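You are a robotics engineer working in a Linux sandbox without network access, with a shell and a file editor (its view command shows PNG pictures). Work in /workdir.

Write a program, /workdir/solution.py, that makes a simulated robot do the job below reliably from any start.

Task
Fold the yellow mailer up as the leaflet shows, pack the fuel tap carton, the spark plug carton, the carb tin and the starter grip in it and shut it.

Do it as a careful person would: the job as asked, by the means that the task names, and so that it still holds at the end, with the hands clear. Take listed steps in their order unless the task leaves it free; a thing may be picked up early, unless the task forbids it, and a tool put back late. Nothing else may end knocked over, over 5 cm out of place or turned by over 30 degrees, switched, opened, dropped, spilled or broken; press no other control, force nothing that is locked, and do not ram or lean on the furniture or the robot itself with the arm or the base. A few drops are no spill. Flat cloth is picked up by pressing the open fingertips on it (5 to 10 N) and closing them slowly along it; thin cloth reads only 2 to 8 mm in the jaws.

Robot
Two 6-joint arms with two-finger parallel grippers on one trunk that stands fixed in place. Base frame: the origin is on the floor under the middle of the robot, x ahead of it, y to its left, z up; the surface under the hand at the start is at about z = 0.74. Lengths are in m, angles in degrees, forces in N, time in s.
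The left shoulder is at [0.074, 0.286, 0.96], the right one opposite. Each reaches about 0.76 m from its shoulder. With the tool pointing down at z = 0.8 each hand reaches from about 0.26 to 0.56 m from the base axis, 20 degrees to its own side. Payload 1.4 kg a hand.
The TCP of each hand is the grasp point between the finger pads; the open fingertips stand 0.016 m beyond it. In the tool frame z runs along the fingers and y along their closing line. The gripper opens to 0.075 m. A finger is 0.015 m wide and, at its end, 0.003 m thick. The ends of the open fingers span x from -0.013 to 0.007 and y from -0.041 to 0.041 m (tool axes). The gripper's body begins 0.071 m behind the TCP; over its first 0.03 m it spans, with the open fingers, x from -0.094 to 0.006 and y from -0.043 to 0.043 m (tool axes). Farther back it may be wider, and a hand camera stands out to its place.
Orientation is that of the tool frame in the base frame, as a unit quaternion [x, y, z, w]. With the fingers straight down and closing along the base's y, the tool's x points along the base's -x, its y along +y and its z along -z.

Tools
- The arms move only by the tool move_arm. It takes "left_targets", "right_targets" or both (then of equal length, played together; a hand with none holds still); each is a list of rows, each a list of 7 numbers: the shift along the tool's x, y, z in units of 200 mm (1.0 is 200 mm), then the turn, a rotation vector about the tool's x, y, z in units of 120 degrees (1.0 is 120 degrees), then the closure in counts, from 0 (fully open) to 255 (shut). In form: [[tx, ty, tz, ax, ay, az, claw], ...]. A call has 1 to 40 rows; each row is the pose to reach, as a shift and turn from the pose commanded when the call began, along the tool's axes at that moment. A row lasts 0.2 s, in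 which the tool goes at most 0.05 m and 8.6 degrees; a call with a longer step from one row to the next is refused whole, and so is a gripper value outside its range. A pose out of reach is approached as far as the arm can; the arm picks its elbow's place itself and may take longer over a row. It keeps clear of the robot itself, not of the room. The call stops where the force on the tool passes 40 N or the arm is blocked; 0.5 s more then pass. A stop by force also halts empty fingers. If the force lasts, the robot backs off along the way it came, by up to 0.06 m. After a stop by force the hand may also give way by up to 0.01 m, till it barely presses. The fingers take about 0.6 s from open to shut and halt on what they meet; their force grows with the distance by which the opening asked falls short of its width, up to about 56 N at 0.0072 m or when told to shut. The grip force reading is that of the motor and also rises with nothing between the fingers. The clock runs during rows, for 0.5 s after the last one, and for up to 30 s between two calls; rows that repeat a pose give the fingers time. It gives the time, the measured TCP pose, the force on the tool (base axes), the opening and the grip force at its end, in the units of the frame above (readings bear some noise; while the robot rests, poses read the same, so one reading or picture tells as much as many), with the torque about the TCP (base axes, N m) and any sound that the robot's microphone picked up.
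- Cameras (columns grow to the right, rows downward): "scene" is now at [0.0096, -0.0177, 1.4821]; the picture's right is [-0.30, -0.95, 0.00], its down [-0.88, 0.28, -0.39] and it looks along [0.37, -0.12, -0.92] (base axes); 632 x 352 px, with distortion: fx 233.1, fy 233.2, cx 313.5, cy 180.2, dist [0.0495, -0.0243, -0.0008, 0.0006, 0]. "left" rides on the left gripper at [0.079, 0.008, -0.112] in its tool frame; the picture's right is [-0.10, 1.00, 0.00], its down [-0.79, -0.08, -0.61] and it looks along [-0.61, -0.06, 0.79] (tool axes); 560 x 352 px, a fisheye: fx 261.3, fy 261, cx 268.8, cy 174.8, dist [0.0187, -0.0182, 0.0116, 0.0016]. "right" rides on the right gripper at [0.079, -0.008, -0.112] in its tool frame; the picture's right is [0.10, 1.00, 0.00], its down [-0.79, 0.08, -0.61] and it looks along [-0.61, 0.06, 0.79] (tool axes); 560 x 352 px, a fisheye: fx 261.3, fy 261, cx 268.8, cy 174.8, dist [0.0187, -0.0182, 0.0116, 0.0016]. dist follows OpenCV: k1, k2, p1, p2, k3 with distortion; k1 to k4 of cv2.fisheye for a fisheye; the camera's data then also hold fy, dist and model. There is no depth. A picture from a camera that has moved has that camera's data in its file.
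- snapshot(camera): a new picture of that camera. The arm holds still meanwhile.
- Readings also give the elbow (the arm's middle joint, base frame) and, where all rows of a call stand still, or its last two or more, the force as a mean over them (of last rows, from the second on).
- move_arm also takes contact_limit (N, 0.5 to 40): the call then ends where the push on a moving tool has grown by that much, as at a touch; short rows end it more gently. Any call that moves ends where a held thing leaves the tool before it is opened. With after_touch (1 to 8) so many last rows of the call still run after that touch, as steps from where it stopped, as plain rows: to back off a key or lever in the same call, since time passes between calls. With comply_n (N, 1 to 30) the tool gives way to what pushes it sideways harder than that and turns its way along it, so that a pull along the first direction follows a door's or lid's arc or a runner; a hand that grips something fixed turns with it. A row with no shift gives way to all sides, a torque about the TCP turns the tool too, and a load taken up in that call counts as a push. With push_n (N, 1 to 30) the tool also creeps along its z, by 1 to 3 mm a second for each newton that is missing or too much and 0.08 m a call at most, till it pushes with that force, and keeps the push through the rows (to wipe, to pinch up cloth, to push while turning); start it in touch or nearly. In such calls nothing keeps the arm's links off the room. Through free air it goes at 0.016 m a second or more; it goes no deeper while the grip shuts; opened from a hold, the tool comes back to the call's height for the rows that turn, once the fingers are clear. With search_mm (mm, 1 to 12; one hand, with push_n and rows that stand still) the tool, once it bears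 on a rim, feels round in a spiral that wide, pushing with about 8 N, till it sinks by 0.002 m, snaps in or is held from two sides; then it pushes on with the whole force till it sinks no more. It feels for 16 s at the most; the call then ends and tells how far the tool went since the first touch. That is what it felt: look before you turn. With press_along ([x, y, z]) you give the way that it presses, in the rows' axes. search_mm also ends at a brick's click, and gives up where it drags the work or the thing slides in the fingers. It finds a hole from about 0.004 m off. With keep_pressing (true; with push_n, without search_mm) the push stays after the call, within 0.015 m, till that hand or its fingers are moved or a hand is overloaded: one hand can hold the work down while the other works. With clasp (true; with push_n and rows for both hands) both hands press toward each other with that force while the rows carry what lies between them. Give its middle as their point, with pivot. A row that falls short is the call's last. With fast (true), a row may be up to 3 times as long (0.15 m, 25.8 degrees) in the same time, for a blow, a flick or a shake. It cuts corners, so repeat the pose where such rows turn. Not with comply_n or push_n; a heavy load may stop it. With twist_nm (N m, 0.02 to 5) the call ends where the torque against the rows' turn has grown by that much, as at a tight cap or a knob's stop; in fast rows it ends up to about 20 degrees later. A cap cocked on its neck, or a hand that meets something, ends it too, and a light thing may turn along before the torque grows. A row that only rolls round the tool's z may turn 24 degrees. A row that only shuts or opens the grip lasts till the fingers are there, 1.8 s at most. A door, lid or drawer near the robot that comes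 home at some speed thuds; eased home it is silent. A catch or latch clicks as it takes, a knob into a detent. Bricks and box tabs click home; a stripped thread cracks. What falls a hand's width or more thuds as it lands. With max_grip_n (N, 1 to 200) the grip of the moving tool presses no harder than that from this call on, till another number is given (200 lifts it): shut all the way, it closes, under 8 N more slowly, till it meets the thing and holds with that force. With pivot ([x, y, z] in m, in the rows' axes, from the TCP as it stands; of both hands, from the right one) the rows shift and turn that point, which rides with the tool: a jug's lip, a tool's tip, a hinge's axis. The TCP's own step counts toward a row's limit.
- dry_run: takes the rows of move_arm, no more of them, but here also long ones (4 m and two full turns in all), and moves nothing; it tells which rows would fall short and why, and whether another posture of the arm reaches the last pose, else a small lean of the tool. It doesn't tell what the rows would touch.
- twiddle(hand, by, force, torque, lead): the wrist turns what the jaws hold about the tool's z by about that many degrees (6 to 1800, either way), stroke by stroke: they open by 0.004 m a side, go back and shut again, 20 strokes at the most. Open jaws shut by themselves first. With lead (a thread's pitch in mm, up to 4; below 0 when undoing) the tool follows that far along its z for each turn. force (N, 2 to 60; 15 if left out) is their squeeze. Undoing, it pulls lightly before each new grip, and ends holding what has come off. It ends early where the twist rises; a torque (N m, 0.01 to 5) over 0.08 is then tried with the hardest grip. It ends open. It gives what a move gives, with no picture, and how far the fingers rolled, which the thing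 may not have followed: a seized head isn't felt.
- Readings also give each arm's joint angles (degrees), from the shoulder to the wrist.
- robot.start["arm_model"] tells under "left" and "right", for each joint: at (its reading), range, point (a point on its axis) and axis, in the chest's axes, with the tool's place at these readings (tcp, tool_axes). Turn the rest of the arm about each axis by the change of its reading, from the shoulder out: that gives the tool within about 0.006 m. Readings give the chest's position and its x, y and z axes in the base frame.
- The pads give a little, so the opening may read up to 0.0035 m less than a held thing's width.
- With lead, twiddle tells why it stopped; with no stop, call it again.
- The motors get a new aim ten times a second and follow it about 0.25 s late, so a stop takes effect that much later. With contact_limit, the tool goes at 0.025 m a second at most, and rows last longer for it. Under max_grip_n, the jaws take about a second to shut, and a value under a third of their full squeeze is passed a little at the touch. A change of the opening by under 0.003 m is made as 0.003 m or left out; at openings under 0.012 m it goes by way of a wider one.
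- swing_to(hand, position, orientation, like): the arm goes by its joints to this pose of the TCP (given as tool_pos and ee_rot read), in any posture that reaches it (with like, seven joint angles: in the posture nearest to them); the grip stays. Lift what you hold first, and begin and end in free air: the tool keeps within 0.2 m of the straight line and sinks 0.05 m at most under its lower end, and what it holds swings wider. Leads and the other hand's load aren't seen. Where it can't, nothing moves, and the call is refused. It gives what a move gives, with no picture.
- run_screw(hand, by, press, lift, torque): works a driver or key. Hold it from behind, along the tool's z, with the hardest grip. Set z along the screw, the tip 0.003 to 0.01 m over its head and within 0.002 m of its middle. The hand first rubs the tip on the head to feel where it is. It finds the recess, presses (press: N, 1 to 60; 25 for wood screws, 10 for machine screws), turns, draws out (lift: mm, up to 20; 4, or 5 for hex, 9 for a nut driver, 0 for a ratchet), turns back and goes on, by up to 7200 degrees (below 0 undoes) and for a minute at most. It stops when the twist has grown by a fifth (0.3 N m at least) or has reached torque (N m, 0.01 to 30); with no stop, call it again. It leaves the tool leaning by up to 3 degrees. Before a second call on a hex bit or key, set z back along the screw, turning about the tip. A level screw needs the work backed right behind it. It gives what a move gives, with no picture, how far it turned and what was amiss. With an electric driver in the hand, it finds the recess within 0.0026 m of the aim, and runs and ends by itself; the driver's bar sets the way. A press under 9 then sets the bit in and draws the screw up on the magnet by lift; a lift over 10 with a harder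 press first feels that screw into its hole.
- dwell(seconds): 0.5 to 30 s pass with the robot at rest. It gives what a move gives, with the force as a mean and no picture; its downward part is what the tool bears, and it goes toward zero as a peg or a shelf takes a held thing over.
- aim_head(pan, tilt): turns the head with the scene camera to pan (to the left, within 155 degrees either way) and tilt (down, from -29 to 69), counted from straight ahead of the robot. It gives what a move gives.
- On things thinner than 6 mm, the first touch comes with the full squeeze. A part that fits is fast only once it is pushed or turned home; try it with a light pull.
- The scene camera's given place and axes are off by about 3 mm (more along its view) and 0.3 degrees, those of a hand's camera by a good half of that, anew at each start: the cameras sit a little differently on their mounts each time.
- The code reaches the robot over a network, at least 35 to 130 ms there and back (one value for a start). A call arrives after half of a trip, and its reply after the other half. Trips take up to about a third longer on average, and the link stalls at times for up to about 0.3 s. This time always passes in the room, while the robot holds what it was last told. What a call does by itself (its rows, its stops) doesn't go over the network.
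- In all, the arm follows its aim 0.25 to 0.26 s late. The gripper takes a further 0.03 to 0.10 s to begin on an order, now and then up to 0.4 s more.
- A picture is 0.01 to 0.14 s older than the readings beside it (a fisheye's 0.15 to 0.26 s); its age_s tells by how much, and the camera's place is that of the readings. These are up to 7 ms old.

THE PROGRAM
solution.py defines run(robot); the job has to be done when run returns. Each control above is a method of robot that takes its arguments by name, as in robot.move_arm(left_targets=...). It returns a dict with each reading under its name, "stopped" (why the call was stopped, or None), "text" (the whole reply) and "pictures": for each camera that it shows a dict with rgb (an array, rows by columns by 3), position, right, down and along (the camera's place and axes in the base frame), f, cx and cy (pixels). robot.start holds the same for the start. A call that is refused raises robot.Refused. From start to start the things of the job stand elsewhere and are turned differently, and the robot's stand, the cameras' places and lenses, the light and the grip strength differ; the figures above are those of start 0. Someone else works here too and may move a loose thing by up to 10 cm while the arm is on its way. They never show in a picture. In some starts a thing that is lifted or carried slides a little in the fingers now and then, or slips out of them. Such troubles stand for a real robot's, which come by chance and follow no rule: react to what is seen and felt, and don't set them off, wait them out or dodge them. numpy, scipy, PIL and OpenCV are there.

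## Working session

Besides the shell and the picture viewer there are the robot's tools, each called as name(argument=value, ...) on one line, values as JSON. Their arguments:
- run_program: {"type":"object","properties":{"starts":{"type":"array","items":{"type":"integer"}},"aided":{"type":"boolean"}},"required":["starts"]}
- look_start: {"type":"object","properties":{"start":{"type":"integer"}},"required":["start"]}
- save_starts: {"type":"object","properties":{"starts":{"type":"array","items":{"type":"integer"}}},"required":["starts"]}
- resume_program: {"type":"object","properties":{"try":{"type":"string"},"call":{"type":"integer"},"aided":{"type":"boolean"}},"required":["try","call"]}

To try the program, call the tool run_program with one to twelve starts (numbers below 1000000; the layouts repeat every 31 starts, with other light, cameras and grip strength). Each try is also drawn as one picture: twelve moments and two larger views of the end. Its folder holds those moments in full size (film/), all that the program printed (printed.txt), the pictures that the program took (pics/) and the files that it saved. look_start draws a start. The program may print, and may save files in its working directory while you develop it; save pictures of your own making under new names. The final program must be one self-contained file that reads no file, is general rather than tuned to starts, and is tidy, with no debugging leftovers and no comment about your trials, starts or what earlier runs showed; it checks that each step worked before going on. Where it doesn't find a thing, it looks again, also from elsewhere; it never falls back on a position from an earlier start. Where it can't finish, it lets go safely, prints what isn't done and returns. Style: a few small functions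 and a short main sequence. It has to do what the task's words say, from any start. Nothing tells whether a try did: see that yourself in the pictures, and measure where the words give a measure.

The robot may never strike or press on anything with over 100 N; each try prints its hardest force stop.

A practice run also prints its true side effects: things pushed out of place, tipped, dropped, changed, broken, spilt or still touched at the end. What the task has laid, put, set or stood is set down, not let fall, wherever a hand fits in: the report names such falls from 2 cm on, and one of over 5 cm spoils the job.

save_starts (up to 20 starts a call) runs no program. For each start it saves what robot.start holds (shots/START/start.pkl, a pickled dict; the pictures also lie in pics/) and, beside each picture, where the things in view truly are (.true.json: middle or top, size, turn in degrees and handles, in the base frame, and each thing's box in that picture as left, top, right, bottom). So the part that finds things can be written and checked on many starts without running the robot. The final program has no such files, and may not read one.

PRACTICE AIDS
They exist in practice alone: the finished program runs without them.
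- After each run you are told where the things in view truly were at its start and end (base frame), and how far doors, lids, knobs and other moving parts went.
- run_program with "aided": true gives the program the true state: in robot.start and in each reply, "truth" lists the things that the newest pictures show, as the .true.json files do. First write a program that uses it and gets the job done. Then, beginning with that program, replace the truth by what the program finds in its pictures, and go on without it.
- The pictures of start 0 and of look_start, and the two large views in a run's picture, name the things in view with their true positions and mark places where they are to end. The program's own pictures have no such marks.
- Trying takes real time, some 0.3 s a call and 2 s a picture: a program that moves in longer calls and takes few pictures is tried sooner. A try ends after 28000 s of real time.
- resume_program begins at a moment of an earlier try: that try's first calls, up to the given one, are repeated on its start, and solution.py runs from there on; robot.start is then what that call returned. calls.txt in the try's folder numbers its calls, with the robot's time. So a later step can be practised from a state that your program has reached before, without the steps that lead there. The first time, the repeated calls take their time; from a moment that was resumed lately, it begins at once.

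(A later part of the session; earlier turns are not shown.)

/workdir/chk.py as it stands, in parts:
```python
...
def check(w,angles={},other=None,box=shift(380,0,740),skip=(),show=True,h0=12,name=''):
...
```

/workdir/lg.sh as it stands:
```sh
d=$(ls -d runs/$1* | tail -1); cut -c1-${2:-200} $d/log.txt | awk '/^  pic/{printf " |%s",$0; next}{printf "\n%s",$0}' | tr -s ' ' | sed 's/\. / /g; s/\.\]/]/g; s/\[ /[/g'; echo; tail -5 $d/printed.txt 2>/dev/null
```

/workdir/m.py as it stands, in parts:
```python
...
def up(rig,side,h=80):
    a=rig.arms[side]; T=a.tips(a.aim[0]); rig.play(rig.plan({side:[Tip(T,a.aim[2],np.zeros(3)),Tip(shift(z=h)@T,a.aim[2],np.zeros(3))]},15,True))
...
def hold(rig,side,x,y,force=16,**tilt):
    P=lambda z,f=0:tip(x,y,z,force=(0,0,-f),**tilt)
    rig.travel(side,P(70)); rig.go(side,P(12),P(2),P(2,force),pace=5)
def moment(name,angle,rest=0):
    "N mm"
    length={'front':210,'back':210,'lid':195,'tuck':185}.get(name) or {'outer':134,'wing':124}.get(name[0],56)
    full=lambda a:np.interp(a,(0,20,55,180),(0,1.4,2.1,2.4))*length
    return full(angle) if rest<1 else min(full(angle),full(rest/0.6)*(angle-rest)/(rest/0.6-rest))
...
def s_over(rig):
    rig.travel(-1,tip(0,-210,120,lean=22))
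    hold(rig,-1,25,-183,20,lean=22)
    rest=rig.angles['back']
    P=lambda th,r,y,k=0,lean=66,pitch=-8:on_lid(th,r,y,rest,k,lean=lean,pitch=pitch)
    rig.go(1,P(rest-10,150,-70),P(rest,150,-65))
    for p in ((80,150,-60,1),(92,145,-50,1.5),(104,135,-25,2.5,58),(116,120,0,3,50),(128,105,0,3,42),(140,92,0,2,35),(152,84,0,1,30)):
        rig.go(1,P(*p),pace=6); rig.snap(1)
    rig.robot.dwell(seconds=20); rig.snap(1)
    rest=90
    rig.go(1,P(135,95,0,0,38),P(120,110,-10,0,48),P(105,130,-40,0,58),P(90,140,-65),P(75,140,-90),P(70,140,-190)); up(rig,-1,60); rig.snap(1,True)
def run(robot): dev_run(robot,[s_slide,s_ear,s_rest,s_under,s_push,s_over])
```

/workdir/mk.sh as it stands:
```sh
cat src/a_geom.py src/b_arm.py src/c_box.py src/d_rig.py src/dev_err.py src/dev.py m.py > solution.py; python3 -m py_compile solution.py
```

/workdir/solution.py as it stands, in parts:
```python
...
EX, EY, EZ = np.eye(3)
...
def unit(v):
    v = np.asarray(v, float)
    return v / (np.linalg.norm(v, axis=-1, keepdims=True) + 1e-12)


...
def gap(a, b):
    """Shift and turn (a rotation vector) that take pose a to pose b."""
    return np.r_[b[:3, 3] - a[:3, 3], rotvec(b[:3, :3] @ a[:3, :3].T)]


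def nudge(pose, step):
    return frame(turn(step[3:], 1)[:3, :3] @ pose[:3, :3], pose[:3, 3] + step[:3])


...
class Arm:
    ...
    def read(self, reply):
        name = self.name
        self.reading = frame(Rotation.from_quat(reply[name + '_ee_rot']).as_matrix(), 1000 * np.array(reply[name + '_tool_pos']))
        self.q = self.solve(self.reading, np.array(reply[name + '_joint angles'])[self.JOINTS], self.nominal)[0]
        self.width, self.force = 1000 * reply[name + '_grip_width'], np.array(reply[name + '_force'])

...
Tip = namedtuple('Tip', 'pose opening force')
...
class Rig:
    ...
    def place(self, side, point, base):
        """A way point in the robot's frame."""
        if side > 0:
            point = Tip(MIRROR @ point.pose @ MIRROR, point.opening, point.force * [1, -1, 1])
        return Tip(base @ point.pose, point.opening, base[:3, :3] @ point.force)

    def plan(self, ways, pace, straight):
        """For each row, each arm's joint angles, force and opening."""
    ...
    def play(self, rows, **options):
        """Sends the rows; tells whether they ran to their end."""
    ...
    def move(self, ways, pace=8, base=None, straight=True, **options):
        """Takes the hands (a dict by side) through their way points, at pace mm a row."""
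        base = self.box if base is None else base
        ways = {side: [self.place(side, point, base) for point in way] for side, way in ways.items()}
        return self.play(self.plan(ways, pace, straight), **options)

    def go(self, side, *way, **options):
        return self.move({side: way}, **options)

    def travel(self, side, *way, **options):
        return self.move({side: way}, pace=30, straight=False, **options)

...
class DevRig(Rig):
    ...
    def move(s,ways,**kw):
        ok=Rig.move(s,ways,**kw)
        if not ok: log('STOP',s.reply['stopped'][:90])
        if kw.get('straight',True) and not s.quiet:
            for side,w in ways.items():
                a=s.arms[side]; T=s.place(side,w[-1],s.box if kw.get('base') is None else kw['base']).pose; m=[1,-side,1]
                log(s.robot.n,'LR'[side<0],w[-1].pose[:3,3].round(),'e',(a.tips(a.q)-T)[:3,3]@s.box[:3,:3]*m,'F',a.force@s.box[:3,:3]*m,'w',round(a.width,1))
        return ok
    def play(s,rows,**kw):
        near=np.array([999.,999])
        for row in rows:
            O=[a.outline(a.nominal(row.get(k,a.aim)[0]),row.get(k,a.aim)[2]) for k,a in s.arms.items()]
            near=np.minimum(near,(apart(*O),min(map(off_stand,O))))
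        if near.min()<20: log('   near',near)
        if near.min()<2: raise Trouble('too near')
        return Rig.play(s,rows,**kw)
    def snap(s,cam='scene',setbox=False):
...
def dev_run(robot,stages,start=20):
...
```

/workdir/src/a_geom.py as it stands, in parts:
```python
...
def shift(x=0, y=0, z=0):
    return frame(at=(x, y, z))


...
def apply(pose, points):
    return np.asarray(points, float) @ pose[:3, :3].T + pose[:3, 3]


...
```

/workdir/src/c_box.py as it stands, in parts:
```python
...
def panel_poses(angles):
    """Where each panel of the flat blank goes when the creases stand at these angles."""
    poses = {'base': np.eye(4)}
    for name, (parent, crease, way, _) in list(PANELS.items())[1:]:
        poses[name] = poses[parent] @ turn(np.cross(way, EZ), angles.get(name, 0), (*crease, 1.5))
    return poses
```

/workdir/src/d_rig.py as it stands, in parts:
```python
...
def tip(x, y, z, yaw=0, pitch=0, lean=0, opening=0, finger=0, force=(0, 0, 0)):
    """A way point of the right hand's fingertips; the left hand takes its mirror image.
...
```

resume_program(try="runs/033_start20", call=41, aided=true)

```text
start 20: the program ran to its end; ended at 236 s after 36 calls; force stops 0; side effects: none; picture: runs/034_start20/film.png
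truly, at the start (base frame, m): yellow mailer middle [0.411, -0.061, 0.741], turned -89.0 degrees; fuel tap carton middle [0.423, -0.414, 0.751], turned -45.0 degrees; yellow mailer inside top [0.415, -0.061, 0.743], turned -89.0 degrees; spark plug carton middle [0.306, 0.289, 0.751], turned 96.0 degrees; carb tin middle [0.548, -0.286, 0.749], turned -132.0 degrees; starter grip middle [0.581, 0.199, 0.749], turned 118.0 degrees; yellow mailer left front ear middle [0.312, 0.072, 0.741], turned to -0.0 degrees (shut 90.0, open 0.0); yellow mailer front wall middle [0.313, -0.063, 0.741], turned to 0.0 degrees (shut 90.0, open 0.0); yellow mailer left outer wall middle [0.409, 0.079, 0.741], turned to 0.0 degrees (shut 90.0, open 0.0); yellow mailer left wall top middle [0.408, 0.114, 0.741], turned to 0.0 degrees (shut 90.0, open 0.0); yellow mailer left inner wall middle [0.408, 0.148, 0.741], turned to 0.0 degrees (shut 90.0, open 0.0); yellow mailer right front ear middle [0.316, -0.198, 0.741], turned to -0.0 degrees (shut 90.0, open 0.0); yellow mailer right outer wall middle [0.413, -0.201, 0.741], turned to 0.0 degrees (shut 90.0, open 0.0); yellow mailer right wall top middle [0.414, -0.236, 0.741], turned to 0.0 degrees (shut 90.0, open 0.0); yellow mailer left back ear middle [0.506, 0.075, 0.741], turned to 0.0 degrees (shut 90.0, open 0.0); yellow mailer right inner wall middle [0.414, -0.27, 0.741], turned to 0.0 degrees (shut 90.0, open 0.0)
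truly, at the end (base frame, m): yellow mailer middle [0.332, -0.014, 0.741], turned -89.0 degrees; fuel tap carton middle [0.423, -0.414, 0.751], turned -45.0 degrees; yellow mailer inside top [0.336, -0.014, 0.743], turned -89.0 degrees; spark plug carton middle [0.306, 0.289, 0.751], turned 96.0 degrees; carb tin middle [0.548, -0.286, 0.749], turned -132.0 degrees; starter grip middle [0.581, 0.199, 0.749], turned 118.0 degrees; yellow mailer right wall top middle [0.335, -0.189, 0.742], turned to -0.7 degrees (shut 90.0, open 0.0); yellow mailer right inner wall middle [0.335, -0.223, 0.742], turned to 0.7 degrees (shut 90.0, open 0.0); yellow mailer right back ear middle [0.406, -0.148, 0.772], turned to -8.7 degrees (shut 90.0, open 0.0); yellow mailer right outer wall middle [0.334, -0.154, 0.742], turned to 0.1 degrees (shut 90.0, open 0.0); yellow mailer right lid wing middle [0.388, -0.134, 0.87], turned to 0.0 degrees (shut 90.0, open 0.0); yellow mailer left lid wing middle [0.381, 0.107, 0.869], turned to 8.3 degrees (shut 90.0, open 0.0); yellow mailer left back ear middle [0.399, 0.122, 0.772], turned to -2.9 degrees (shut 90.0, open 0.0); yellow mailer right front ear middle [0.241, -0.15, 0.757], turned to 0.1 degrees (shut 90.0, open 0.0); yellow mailer left inner wall middle [0.329, 0.195, 0.743], turned to 1.3 degrees (shut 90.0, open 0.0); yellow mailer left wall top middle [0.329, 0.161, 0.742], turned to 1.3 degrees (shut 90.0, open 0.0)
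truly, parts that move: yellow mailer left front ear turns from 90 (shut) to 0 (open) degrees: -0 at the start, -0 to 0.1 on the way, 0.1 at the end; yellow mailer front wall turns from 90 (shut) to 0 (open) degrees: 0 at the start, 0 to 67.8 on the way, 30.2 at the end; yellow mailer left outer wall turns from 90 (shut) to 0 (open) degrees: 0 at the start, -0.1 to 0.8 on the way, 0 at the end; yellow mailer left wall top turns from 90 (shut) to 0 (open) degrees: 0 at the start, 0 to 1.3 on the way, 1.3 at the end; yellow mailer left inner wall turns from 90 (shut) to 0 (open) degrees: 0 at the start, 0 to 1.3 on the way, 1.3 at the end; yellow mailer right front ear turns from 90 (shut) to 0 (open) degrees: -0 at the start, -0 to 0.1 on the way, 0.1 at the end; yellow mailer right outer wall turns from 90 (shut) to 0 (open) degrees: 0 at the start, 0 to 1.5 on the way, 0.1 at the end; yellow mailer right wall top turns from 90 (shut) to 0 (open) degrees: 0 at the start, -0.7 to 0.1 on the way, -0.7 at the end
```

```bash
cd /workdir && sh lg.sh 034
```

```text
43 R [-18 25 2] e [-5 -1.1 -0.8] F [-1.1 -0.9 19.5] w 0.0
45 L [193 -112 48] e [0.2 -4.5 -7.5] F [1.1 -1.7 -1.2] w 0.0
46 L [41 -70 119] e [2.3 -1.3 -0.6] F [3.8 -1.1 2.9] w 0.0 | pic0 Lw=8 lid=24 back=95 LBe=24
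49 L [157 -95 101] e [0.4 1.4 0.5] F [-2.8 -0 0.3] w 0.0 | pic1 lid=11 back=52
== stage 4 s_push done at call 52
55 R [25 -183 2] e [-0.4 -1.9 -1.6] F [0.1 0.3 18.7] w 0.0
56 L [163 -65 117] e [-0.1 -0.5 -4.2] F [1.4 -0.5 -0.8] w 0.0
57 L [77 -60 151] e [-5.9 -0.4 -4 ] F [1.8 -0.7 0.7] w 0.0 | pic2 box[-2 -1 1 1 0] lid=13
59 L [42 -50 144] e [-6.6 -1.9 -7.8] F [2.4 -0.2 0.6] w 0.0 | pic3 box[-2 -1 1 1 0] lid=16
61 L [19 -25 127] e [-5.9 -5.1 -9.8] F [-0.1 -0.3 1 ] w 0.0 | pic4 box[-2 -1 4 1 2] lid=18 back=109
63 L [6 0 105] e [-7.3 -7.5 -14 ] F [-0.4 -1.3 1.9] w 0.0 | pic5 box[-2 -1 3 1 1] back=123
65 L [-1 0 82] e [-9.4 -9.9 -11.2] F [0 -1.6 2.8] w 0.0 | pic6 box[-2 -1 1 1 0] back=134
67 L [-4 0 61] e [-13.7 -10.3 -4.4] F [-1.4 -2.3 4.1] w 0.0 | pic7 box[-2 -1 0 1 0] lid=24 RBe=-4 back=138
69 L [-7 0 43] e [-15.7 -9.8 2.1] F [-2 -3.8 7.9] w 0.0 | pic8 box[-2 -1 0 1 0] lid=32 RBe=-10 back=142 | pic9 box[-2 -1 0 1 0] lid=27 RBe=-20 back=145
74 L [120 -190 131] e [-0.7 2 1.3] F [-1.8 1.2 0.4] w 0.0 | pic10 box[-2 -1 0 1 0] RBe=-9 LBe=-3
== stage 5 s_over done at call 77
```

```bash
cd /workdir
cat > t.py <<'E'
from chk import *
box=shift(385,0,740)
def grip(th,y=-50,r=25,op=0,pitch=25,off=0):
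    p=apply(panel_poses({'front':th})['front'],(-66.5-r,y,1.5-off))
    return tip(*p,yaw=90,lean=th-90,pitch=pitch,opening=op)
A={'back':78,'lid':12}
for hx,hy,hl,hp in ((5,35,-3,30),(10,50,-5,30),(0,60,-5,30)):
  h=tip(hx,-hy,2,yaw=90,lean=hl,pitch=hp)
  check(h,{**A,'front':30},None,box,skip=('base',),name='holder')
  for th,op,off in ((65,75,12),(65,0,0),(75,0,0)): check(grip(th,op=op,off=off),{**A,'front':30 if op else th},(h.pose,0),box,skip=() if op else ('front',),name=f'  {th} {op}')
for y,p in ((-50,25),(-70,35),(-75,42)):
  for th in (90,115,125,135): check(grip(th,y,pitch=p),{**A,'front':th},None,box,skip=('front',),name=f'{y} {p} {th}')
E
python3 t.py
```

```text
holder miss=0 lim=64 stand=157 table=58 xmax=455 j2 | 
  65 75 miss=0 lim=28 stand=22 table=79 xmax=341 arms=35 j2 | front:12f
  65 0 miss=0 lim=30 stand=32 table=84 xmax=318 arms=57 j2 | 
  75 0 miss=0 lim=38 stand=65 table=92 xmax=337 arms=38 j2 | 
holder miss=0 lim=61 stand=155 table=58 xmax=455 j2 | 
  65 75 miss=0 lim=28 stand=22 table=79 xmax=341 arms=44 j2 | front:12f
  65 0 miss=0 lim=30 stand=32 table=84 xmax=318 arms=63 j2 | 
  75 0 miss=0 lim=38 stand=65 table=92 xmax=337 arms=46 j2 | 
holder miss=0 lim=57 stand=145 table=58 xmax=445 j2 | 
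  65 75 miss=0 lim=28 stand=22 table=79 xmax=341 arms=43 j2 | front:12f
  65 0 miss=0 lim=30 stand=32 table=84 xmax=318 arms=60 j2 | 
  75 0 miss=0 lim=38 stand=65 table=92 xmax=337 arms=44 j2 | 
-50 25 90 miss=0 lim=52 stand=112 table=97 xmax=389 j2 | 
-50 25 115 miss=0 lim=39 stand=167 table=84 xmax=483 j3 | tuck:15b lid:17b wingR:18b
-50 25 125 miss=0 lim=23 stand=175 table=70 xmax=513 j3 | wingR:-1b lid:0b tuck:1b base:22f
-50 25 135 miss=0 lim=6 stand=179 table=50 xmax=536 j3 | lid:-1b wingR:-1b tuck:0b back:13b
-70 35 90 miss=0 lim=43 stand=102 table=69 xmax=394 j2 | front earR:1f
-70 35 115 miss=0 lim=46 stand=166 table=60 xmax=483 j4 | front earR:1f base:24f
-70 35 125 miss=0 lim=31 stand=174 table=52 xmax=511 j3 | wingR:-1b front earR:1f lid:8b base:21f
-70 35 135 miss=0 lim=15 stand=178 table=43 xmax=533 j3 | lid:-1b wingR:-1b front earR:1f back:13b
-75 42 90 miss=0 lim=38 stand=95 table=49 xmax=396 j2 | front earR:-2f
-75 42 115 miss=0 lim=40 stand=164 table=41 xmax=481 j4 | front earR:-2f base:23f
-75 42 125 miss=0 lim=37 stand=173 table=35 xmax=508 j3 | front earR:-1f wingR:4b lid:7b base:20f
-75 42 135 miss=0 lim=21 stand=178 table=28 xmax=528 j3 | front earR:-1f wingR:-1b lid:-1b back:13b
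```

```bash
cd /workdir && cat > t.py <<'E'
from chk import *
import itertools
box=shift(385,0,740)
def grip(th,y=-55,r=25,op=0,pitch=28,off=0):
    p=apply(panel_poses({'front':th})['front'],(-66.5-r,y,1.5-off))
    return tip(*p,yaw=90,lean=th-90,pitch=pitch,opening=op)
H=grip(88)
def ear(name,a,A,**tilt):
    A={**A,(name,-1):a}; e=-1 if name[0]=='f' else 1
    return tip(*apply(panel_poses(A)[name,-1],(e*100,-149,-4)),**tilt),A
A={'back':80,'lid':12,'front':88}
for a in (-10,45,90,120,150):
    w,B=ear('front ear',a,A,yaw=90,pitch=33,lean=0); check(w,B,(H.pose,0),box,name=f'F{a}')
A[('front ear',-1)]=85
for a,yaw,pitch,lean in ((-10,0,5,50),(20,0,5,50),(45,0,10,50),(90,-20,15,45),(120,-30,15,42),(150,-35,15,40),(90,20,25,35),(150,30,30,25),(150,60,35,10),(150,90,40,-12),(90,90,40,-12),(45,45,30,30)):
    w,B=ear('back ear',a,A,yaw=yaw,pitch=pitch,lean=lean); check(w,B,(H.pose,0),box,name=f'B{a} {yaw,pitch,lean}')
E
python3 t.py
```

```text
F-10 miss=0 lim=35 stand=90 table=83 xmax=388 arms=114 j2 | front earR:-1f
F45 miss=0 lim=45 stand=105 table=84 xmax=429 arms=107 j2 | front earR:-1f
F90 miss=0 lim=47 stand=105 table=85 xmax=443 arms=78 j2 | front earR:-1f
F120 miss=0 lim=47 stand=105 table=85 xmax=438 arms=55 j2 | front earR:-1f
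F150 miss=0 lim=47 stand=105 table=84 xmax=421 arms=37 j2 | front earR:-1f front:12f
B-10 (0, 5, 50) miss=0 lim=38 stand=105 table=59 xmax=588 arms=218 j4 | back earR:-1f
B20 (0, 5, 50) miss=0 lim=38 stand=105 table=63 xmax=565 arms=206 j4 | back earR:-1f
B45 (0, 10, 50) miss=0 lim=40 stand=105 table=66 xmax=530 arms=189 j4 | back earR:0f
B90 (-20, 15, 45) miss=0 lim=37 stand=99 table=77 xmax=464 arms=132 j2 | back earR:4f wingR:18f front earR:21f
B120 (-30, 15, 42) miss=0 lim=36 stand=101 table=82 xmax=455 arms=80 j2 | wingR:3b back earR:7f front earR:13f
B150 (-35, 15, 40) miss=0 lim=41 stand=105 table=83 xmax=463 arms=45 j2 | wingR:-1f back earR:6f lid:18f front earR:19b
B90 (20, 25, 35) miss=0 lim=47 stand=105 table=90 xmax=498 arms=149 j4 | wingR:-1f back earR:6f front earR:24f
B150 (30, 30, 25) miss=0 lim=47 stand=105 table=87 xmax=506 arms=105 j4 | wingR:-1f lid:-1b back earR:-1f tuck:2b
B150 (60, 35, 10) miss=0 lim=47 stand=105 table=80 xmax=502 arms=102 j4 | lid:-1b wingR:-1f back earR:-0f tuck:6b
B150 (90, 40, -12) miss=0 lim=47 stand=105 table=65 xmax=473 arms=70 j5 | wingR:-1b lid:3b back earR:3f tuck:12b
B90 (90, 40, -12) miss=0 lim=47 stand=105 table=68 xmax=460 arms=99 j2 | back earR:0f wingR:17b lid:25b
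B45 (45, 30, 30) miss=0 lim=47 stand=105 table=84 xmax=545 arms=186 j4 | wingR:-1b back earR:1f
```

```bash
cd /workdir && cat >> chk.py <<'E'
def best(fn,angles,other=None,box=shift(385,0,740),skip=(),n=3,name='',**grid):
    import itertools
    R=[]
    for v in itertools.product(*grid.values()):
        kw=dict(zip(grid,v)); r,out=check(fn(**kw),angles,other,box,skip,show=False)
        sc={**{k:d[0] for k,d in out.items()},'arms':r.get('arms',99)-15,'stand':r['stand']-15,'table':r['table'],'lim':r['lim']*2-10 if r['miss']<1 else -99}
        k=min(sc,key=sc.get); R.append((round(sc[k]),v,k))
    print(name,list(grid),*[f'{s}:{v}{k}' for s,v,k in sorted(R,key=lambda t:-t[0])[:n]])
E
sed -i '/^for a in (-10/,$d' t.py && cat >> t.py <<'E'
A[('front ear',-1)]=85
for a in (90,120,150):
    B=ear('back ear',a,A)[1]
    best(lambda **k:ear('back ear',a,A,**k)[0],B,(H.pose,0),skip=(('back ear',-1),),n=6,name=a,yaw=(-30,0,30,60,90),pitch=(15,25,35,45),lean=(-25,-10,5,20,35,50))
E
time python3 t.py
```

```text
90 ['yaw', 'pitch', 'lean'] 21:(90, 45, -25)('front ear', -1) 20:(0, 35, 50)('front ear', -1) 20:(90, 25, -25)('front ear', -1) 20:(90, 35, -25)('front ear', -1) 19:(90, 15, -25)('front ear', -1) 18:(-30, 15, 50)('front ear', -1)
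120 ['yaw', 'pitch', 'lean'] 20:(30, 45, -10)('front ear', -1) 20:(90, 25, -25)('front ear', -1) 18:(90, 35, -25)('front ear', -1) 18:(90, 45, -25)('front ear', -1) 17:(-30, 35, 20)('wing', -1) 17:(-30, 45, 20)('front ear', -1)
150 ['yaw', 'pitch', 'lean'] 16:(90, 25, -25)arms 16:(90, 35, -25)('wing', -1) 15:(0, 45, 5)lid 15:(0, 45, 20)lid 15:(60, 45, -25)('front ear', -1) 12:(90, 45, -25)('wing', -1)
real	0m4.810s
user	0m4.968s
sys	0m0.044s
```

```bash
cd /workdir && python3 - <<'E'
s=open('m.py').read()
a=s.index("    for p in ((80,150"); b=s.index("def run(")
s=s[:a]+'''    rig.go(1,*[P(*p) for p in ((80,150,-60,1),(90,145,-50,1.5),(100,135,-25,2.5,58),(112,120,0,3,50),(124,100,0,3.5,42),(132,80,0,4,35),(138,62,0,5,28,0),(144,52,0,4,25,0))],pace=6); rig.snap(1)
    rig.robot.dwell(seconds=30); rig.snap(1)
    rest=82
    rig.go(1,P(130,56,0,0,28,0),P(118,75,0,0,38),P(105,110,-20,0,52),P(88,135,-65),P(72,140,-90),P(66,140,-190)); up(rig,-1,60); rig.snap(1,True)
def slide2(rig,goal):
    P=lambda z,f=(0,0,0):tip(0,-190,z,lean=15,force=f)
    rig.move({s:[tip(0,-230,110,lean=15),P(50)] for s in (1,-1)},pace=30,straight=False)
    rig.move({s:[P(12),P(3),P(3,(0,0,-7))] for s in (1,-1)},pace=4)
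    ways={1:[],-1:[]}; g=gap(rig.box,goal)
    for s in ways:
        pts=[rig.place(s,P(3),nudge(rig.box,g*k/4)) for k in range(5)]
        d=unit(pts[-1].pose[:3,3]-pts[0].pose[:3,3])
        ways[s]=[Tip(p.pose,0,3.8*d-7*EZ) for p in pts]
    rig.play(rig.plan(ways,6,True)); rig.box=goal
    rig.move({s:[P(3,(0,0,-4)),P(3),P(50),tip(-30,-220,130,lean=25)] for s in (1,-1)},pace=8)
    rig.snap('left',True); rig.snap('right')
def s_move(rig): slide2(rig,shift(390,0,740))
def grip(th,y=-35,r=24,op=0,off=0,dz=0,press=0):
    p=apply(panel_poses({'front':th})['front'],(-66.5-r,y,1.5-off))
    return tip(*p+(0,0,dz),yaw=90,lean=th-90,pitch=33,opening=op,force=(0,0,-press))
def s_front(rig):
    rig.travel(1,tip(-10,-70,130,yaw=90,lean=-5,pitch=28))
    hold(rig,1,5,-50,18,yaw=90,lean=-5,pitch=28)
    rest=rig.angles['front']
    def P(th,op,r=66,push=1):
        pose=panel_poses({'front':th})['front']; M=max(0,moment('front',th,rest))*push
        edge=apply(pose,(-66.5-r,-35,0)); axis=np.array([np.sin(np.radians(24)),0,-np.cos(np.radians(24))])
        return tip(*edge+axis*(14+max(0,th-rest)*0.6),yaw=90,lean=-24,pitch=30,opening=op,finger=1,force=pose[:3,2]*M/63)
    w=P(rest,50,72); rig.travel(-1,Tip(shift(-25,0,70)@w.pose,50,w.force)); rig.go(-1,w,P(rest,50,63),pace=5); rig.snap(-1)
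    rig.go(-1,P(45,50,63),P(55,45,63),P(65,40,63),pace=4); rig.snap(-1)
    rig.go(-1,grip(66,op=20),grip(66),grip(66),pace=4); rig.snap(-1)
    rig.go(-1,grip(66,press=8)); up(rig,1,90); rig.travel(1,tip(-30,-230,130,lean=25))
    rig.go(-1,grip(90,press=10),grip(116,press=10),pace=4); rig.robot.dwell(seconds=20); rig.snap(1)
    rig.go(-1,grip(90,press=12),pace=4); rig.snap(1,True)
def fold_ears(rig,side):
    def P(name,a,y=-149,d=-4,rest=0,**tilt):
        pose=panel_poses({'front':89,'back':rig.angles['back'],(name,-1):a})[name,-1]
        return tip(*apply(pose,(100 if name[0]=='b' else -100,y,d)),force=pose[:3,2]*np.clip((a-rest)/25,0,1.8),**tilt)
    F=lambda a,**k:P('front ear',a,yaw=90,pitch=35,**k)
    w=F(-25); rig.travel(side,Tip(shift(0,-30,80)@w.pose,0,w.force)); rig.go(side,w)
    rig.go(side,*[F(a) for a in range(0,151,15)],pace=8); rig.robot.dwell(seconds=15); rig.snap(side)
    rig.go(side,*[F(a,rest=100) for a in range(135,50,-20)],pace=10); up(rig,side,70); rig.snap(side)
    B=lambda a,**k:P('back ear',a,pitch=np.interp(a,(20,90,150),(5,35,45)),lean=np.interp(a,(90,150),(50,22)),**k)
    w=B(-30); rig.travel(side,Tip(shift(-60,-60,60)@w.pose,0,w.force),Tip(shift(0,-50,20)@w.pose,0,w.force)); rig.go(side,w)
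    rig.go(side,*[B(a) for a in range(0,151,15)],pace=8); rig.robot.dwell(seconds=15); rig.snap(side)
    rig.go(side,*[B(a,rest=100) for a in range(135,50,-20)],pace=10); rig.go(side,tip(0,-220,110,lean=40,pitch=20),pace=15); rig.snap(side,True)
def s_ears(rig): fold_ears(rig,1)
def run(robot): dev_run(robot,[s_slide,s_ear,s_rest,s_under,s_push,s_over,s_move,s_front,s_ears])
'''
open('m.py','w').write(s)
E
sh mk.sh; python3 - <<'E'
exec(open('/workdir/solution.py').read().split('import pickle,glob')[0])
for f in (1,-1): print(f,tip(0,0,0,yaw=90,lean=-24,pitch=30,opening=50,finger=f).pose.round(1)[:3])
E
```

```text
1 [[ 0.2 -0.9  0.4 22.8]
 [-0.9  0.   0.5 -0. ]
 [-0.5 -0.4 -0.8 10.2]]
-1 [[  0.2  -0.9   0.4 -22.8]
 [ -0.9   0.    0.5   0. ]
 [ -0.5  -0.4  -0.8 -10.2]]
```

resume_program(try="runs/034_start20", call=52, aided=true)

```text
start 20: the program ran to its end; ended at 342 s after 39 calls; force stops 5, the hardest at 42 N; side effects: kit mailer right inner is still touched; picture: runs/035_start20/film.png
truly, at the start (base frame, m): yellow mailer middle [0.411, -0.061, 0.741], turned -89.0 degrees; fuel tap carton middle [0.423, -0.414, 0.751], turned -45.0 degrees; yellow mailer inside top [0.415, -0.061, 0.743], turned -89.0 degrees; spark plug carton middle [0.306, 0.289, 0.751], turned 96.0 degrees; carb tin middle [0.548, -0.286, 0.749], turned -132.0 degrees; starter grip middle [0.581, 0.199, 0.749], turned 118.0 degrees; yellow mailer left front ear middle [0.312, 0.072, 0.741], turned to -0.0 degrees (shut 90.0, open 0.0); yellow mailer front wall middle [0.313, -0.063, 0.741], turned to 0.0 degrees (shut 90.0, open 0.0); yellow mailer left outer wall middle [0.409, 0.079, 0.741], turned to 0.0 degrees (shut 90.0, open 0.0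); yellow mailer left wall top middle [0.408, 0.114, 0.741], turned to 0.0 degrees (shut 90.0, open 0.0); yellow mailer left inner wall middle [0.408, 0.148, 0.741], turned to 0.0 degrees (shut 90.0, open 0.0); yellow mailer right front ear middle [0.316, -0.198, 0.741], turned to -0.0 degrees (shut 90.0, open 0.0); yellow mailer right outer wall middle [0.413, -0.201, 0.741], turned to 0.0 degrees (shut 90.0, open 0.0); yellow mailer right wall top middle [0.414, -0.236, 0.741], turned to 0.0 degrees (shut 90.0, open 0.0); yellow mailer left back ear middle [0.506, 0.075, 0.741], turned to 0.0 degrees (shut 90.0, open 0.0); yellow mailer right inner wall middle [0.414, -0.27, 0.741], turned to 0.0 degrees (shut 90.0, open 0.0)
truly, at the end (base frame, m): yellow mailer middle [0.459, 0.068, 0.746], turned -125.0 degrees; fuel tap carton middle [0.423, -0.414, 0.751], turned -45.0 degrees; yellow mailer inside top [0.462, 0.065, 0.747], turned -125.0 degrees; spark plug carton middle [0.306, 0.289, 0.751], turned 96.0 degrees; carb tin middle [0.548, -0.286, 0.749], turned -132.0 degrees; yellow mailer right inner wall middle [0.34, -0.105, 0.741], turned to 1.1 degrees (shut 90.0, open 0.0); yellow mailer right wall top middle [0.36, -0.077, 0.742], turned to 1.0 degrees (shut 90.0, open 0.0); yellow mailer right front ear middle [0.304, 0.01, 0.754], turned to 1.1 degrees (shut 90.0, open 0.0); yellow mailer right outer wall middle [0.38, -0.048, 0.743], turned to -1.0 degrees (shut 90.0, open 0.0); yellow mailer right back ear middle [0.453, -0.091, 0.769], turned to -17.0 degrees (shut 90.0, open 0.0); yellow mailer left front ear middle [0.457, 0.232, 0.76], turned to 3.0 degrees (shut 90.0, open 0.0); yellow mailer front wall middle [0.38, 0.122, 0.756], turned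 to 19.6 degrees (shut 90.0, open 0.0); yellow mailer right lid wing middle [0.498, -0.085, 0.867], turned to -80.3 degrees (shut 90.0, open 0.0); yellow mailer left inner wall middle [0.576, 0.238, 0.766], turned to 0.7 degrees (shut 90.0, open 0.0); yellow mailer left wall top middle [0.557, 0.211, 0.76], turned to 0.9 degrees (shut 90.0, open 0.0); yellow mailer back wall middle [0.522, 0.023, 0.776], turned to 70.3 degrees (shut 90.0, open 0.0)
truly, parts that move: yellow mailer left front ear turns from 90 (shut) to 0 (open) degrees: -0 at the start, -0 to 12.5 on the way, 3 at the end; yellow mailer front wall turns from 90 (shut) to 0 (open) degrees: 0 at the start, 0 to 30.8 on the way, 19.6 at the end; yellow mailer left outer wall turns from 90 (shut) to 0 (open) degrees: 0 at the start, -0.1 to 13.6 on the way, 11 at the end; yellow mailer left wall top turns from 90 (shut) to 0 (open) degrees: 0 at the start, -0.2 to 2.4 on the way, 0.9 at the end; yellow mailer left inner wall turns from 90 (shut) to 0 (open) degrees: 0 at the start, 0 to 2.1 on the way, 0.7 at the end; yellow mailer right front ear turns from 90 (shut) to 0 (open) degrees: -0 at the start, -0 to 1.2 on the way, 1.1 at the end; yellow mailer right outer wall turns from 90 (shut) to 0 (open) degrees: 0 at the start, -2.3 to 1.6 on the way, -1 at the end; yellow mailer right wall top turns from 90 (shut) to 0 (open) degrees: 0 at the start, -0.7 to 1.3 on the way, 1 at the end
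```

```bash
cd /workdir && sh lg.sh 035
```

```text
55 R [25 -183 2] e [0.3 -2 -1.7] F [-0.4 0.4 18.3] w 0.0
56 L [163 -65 117] e [-0.7 -0.7 -3.5] F [2.6 0.2 -0.4] w 0.0
58 L [27 0 35] e [-40 -10.3 3.8] F [-0.7 -1.7 11.7] w 0.0 | pic0 box[-2 -1 0 1 0] lid=39 RBe=-12 back=143 LBe=-13 | pic1 box[-2 -1 0 1 0] lid=28 back=150 RBe=-38 LBe=-38
62 L [128 -190 127] e [0.8 1.5 1.5] F [-1.6 1.5 0.2] w 0.0 | pic2 box[-2 -2 0 1 0] RBe=-19 LBe=-14
== stage 5 s_over done at call 65
67 L [0 -190 3] e [0.7 -1.7 -1.7] F [-1.1 -0.2 6.5] w 0.0
67 R [0 -190 3] e [0.6 -0.2 -0.6] F [-0.5 0.6 7.3] w 0.0
69 L [-30 -220 130] e [0.3 0.3 -0.8] F [2.6 -0.2 -0.7] w 0.0
69 R [-30 -220 130] e [-0 0.9 -2 ] F [0 -0.3 -0.9] w 0.0 | pic3 box[1 -3 0 0 0] | pic4 
== stage 6 s_move done at call 72
75 L [5 -50 2] e [-3.8 1 -0.6] F [0.3 0.8 16.4] w 0.0
STOP stopped in row 14 (right hand): the force on the tool passed its limit at 42 N (the readin
STOP stopped in row 25 (right hand): the force on the tool passed its limit at 40 N (the readin
77 R [-93 -35 29] e [107.7 -129.3 129.4] F [2.5 -3.9 1.7] w 44.1 | pic5 box[48 -45 27 -14 12] Rw=-11 LFe=10 Lo=10 Lw=5 front=11
 near [13.9 38.4]
STOP stopped in row 40 (right hand): the force on the tool passed its limit at 41 N (the readin
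79 R [-62 -35 34] e [75.2 -80.2 106.7] F [-0.5 -4.5 3.6] w 48.5 | pic6 box[50 0 9 -27 7] Rw=-63 LFe=5 Lo=5 front=19 lid=24
STOP stopped in row 37 (right hand): the force on the tool passed its limit at 42 N (the readin
81 R [-76 -35 23] e [97.8 -34.9 107.8] F [0.2 -3.9 2.5] w 24.3 | pic7 box[55 21 6 -31 4] Rw=-114 LFe=3 Lo=7 lid=20
STOP stopped in row 19 (right hand): the force on the tool passed its limit at 41 N (the readin
83 R [-76 -35 23] e [92.8 -17.8 89.1] F [-0.7 -4.5 2.8] w 0.0
 near [16.2 77.5]
86 R [-56 -35 23] e [-30.1 -14.9 -18.5] F [-0.1 -1.7 6.8] w 0.0 | pic8 box[68 70 5 -35 1] Ri=2 Ro=-2 Rw=-80 back=66
89 R [-66 -35 26] e [-23 -14.6 -20 ] F [2.8 0.2 8.4] w 0.0 | pic9 box[68 71 5 -35 1] RBe=-17
== stage 7 s_front done at call 91
TROUBLE the left hand cannot reach [484 261 855]
```

```bash
cd /workdir; ls; cat mk.sh; cat lg.sh; wc -l src/*.py; ls runs | tail -5
```

```text
__pycache__
cal.pkl
cal1.py
cal2.py
cal3.py
cal4.py
cam.py
chk.py
crop.py
fitarm.py
guard.py
guard2.py
guardD.pkl
kin.py
lg.sh
lib0.py
log.txt
m.py
m_walls.py
mk.sh
mont.py
pics
runs
shots
solution.py
src
start0
t.py
t1.py
top.py
up.py
v
cat src/a_geom.py src/b_arm.py src/c_box.py src/d_rig.py src/dev_err.py src/dev.py m.py > solution.py; python3 -m py_compile solution.py
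d=$(ls -d runs/$1* | tail -1); cut -c1-${2:-200} $d/log.txt | awk '/^  pic/{printf " |%s",$0; next}{printf "\n%s",$0}' | tr -s ' ' | sed 's/\. / /g; s/\.\]/]/g; s/\[ /[/g'; echo; tail -5 $d/printed.txt 2>/dev/null
   56 src/a_geom.py
  130 src/b_arm.py
   41 src/c_box.py
   91 src/d_rig.py
   75 src/dev.py
    1 src/dev_err.py
  394 total
031_start20
032_start20
033_start20
034_start20
035_start20
```

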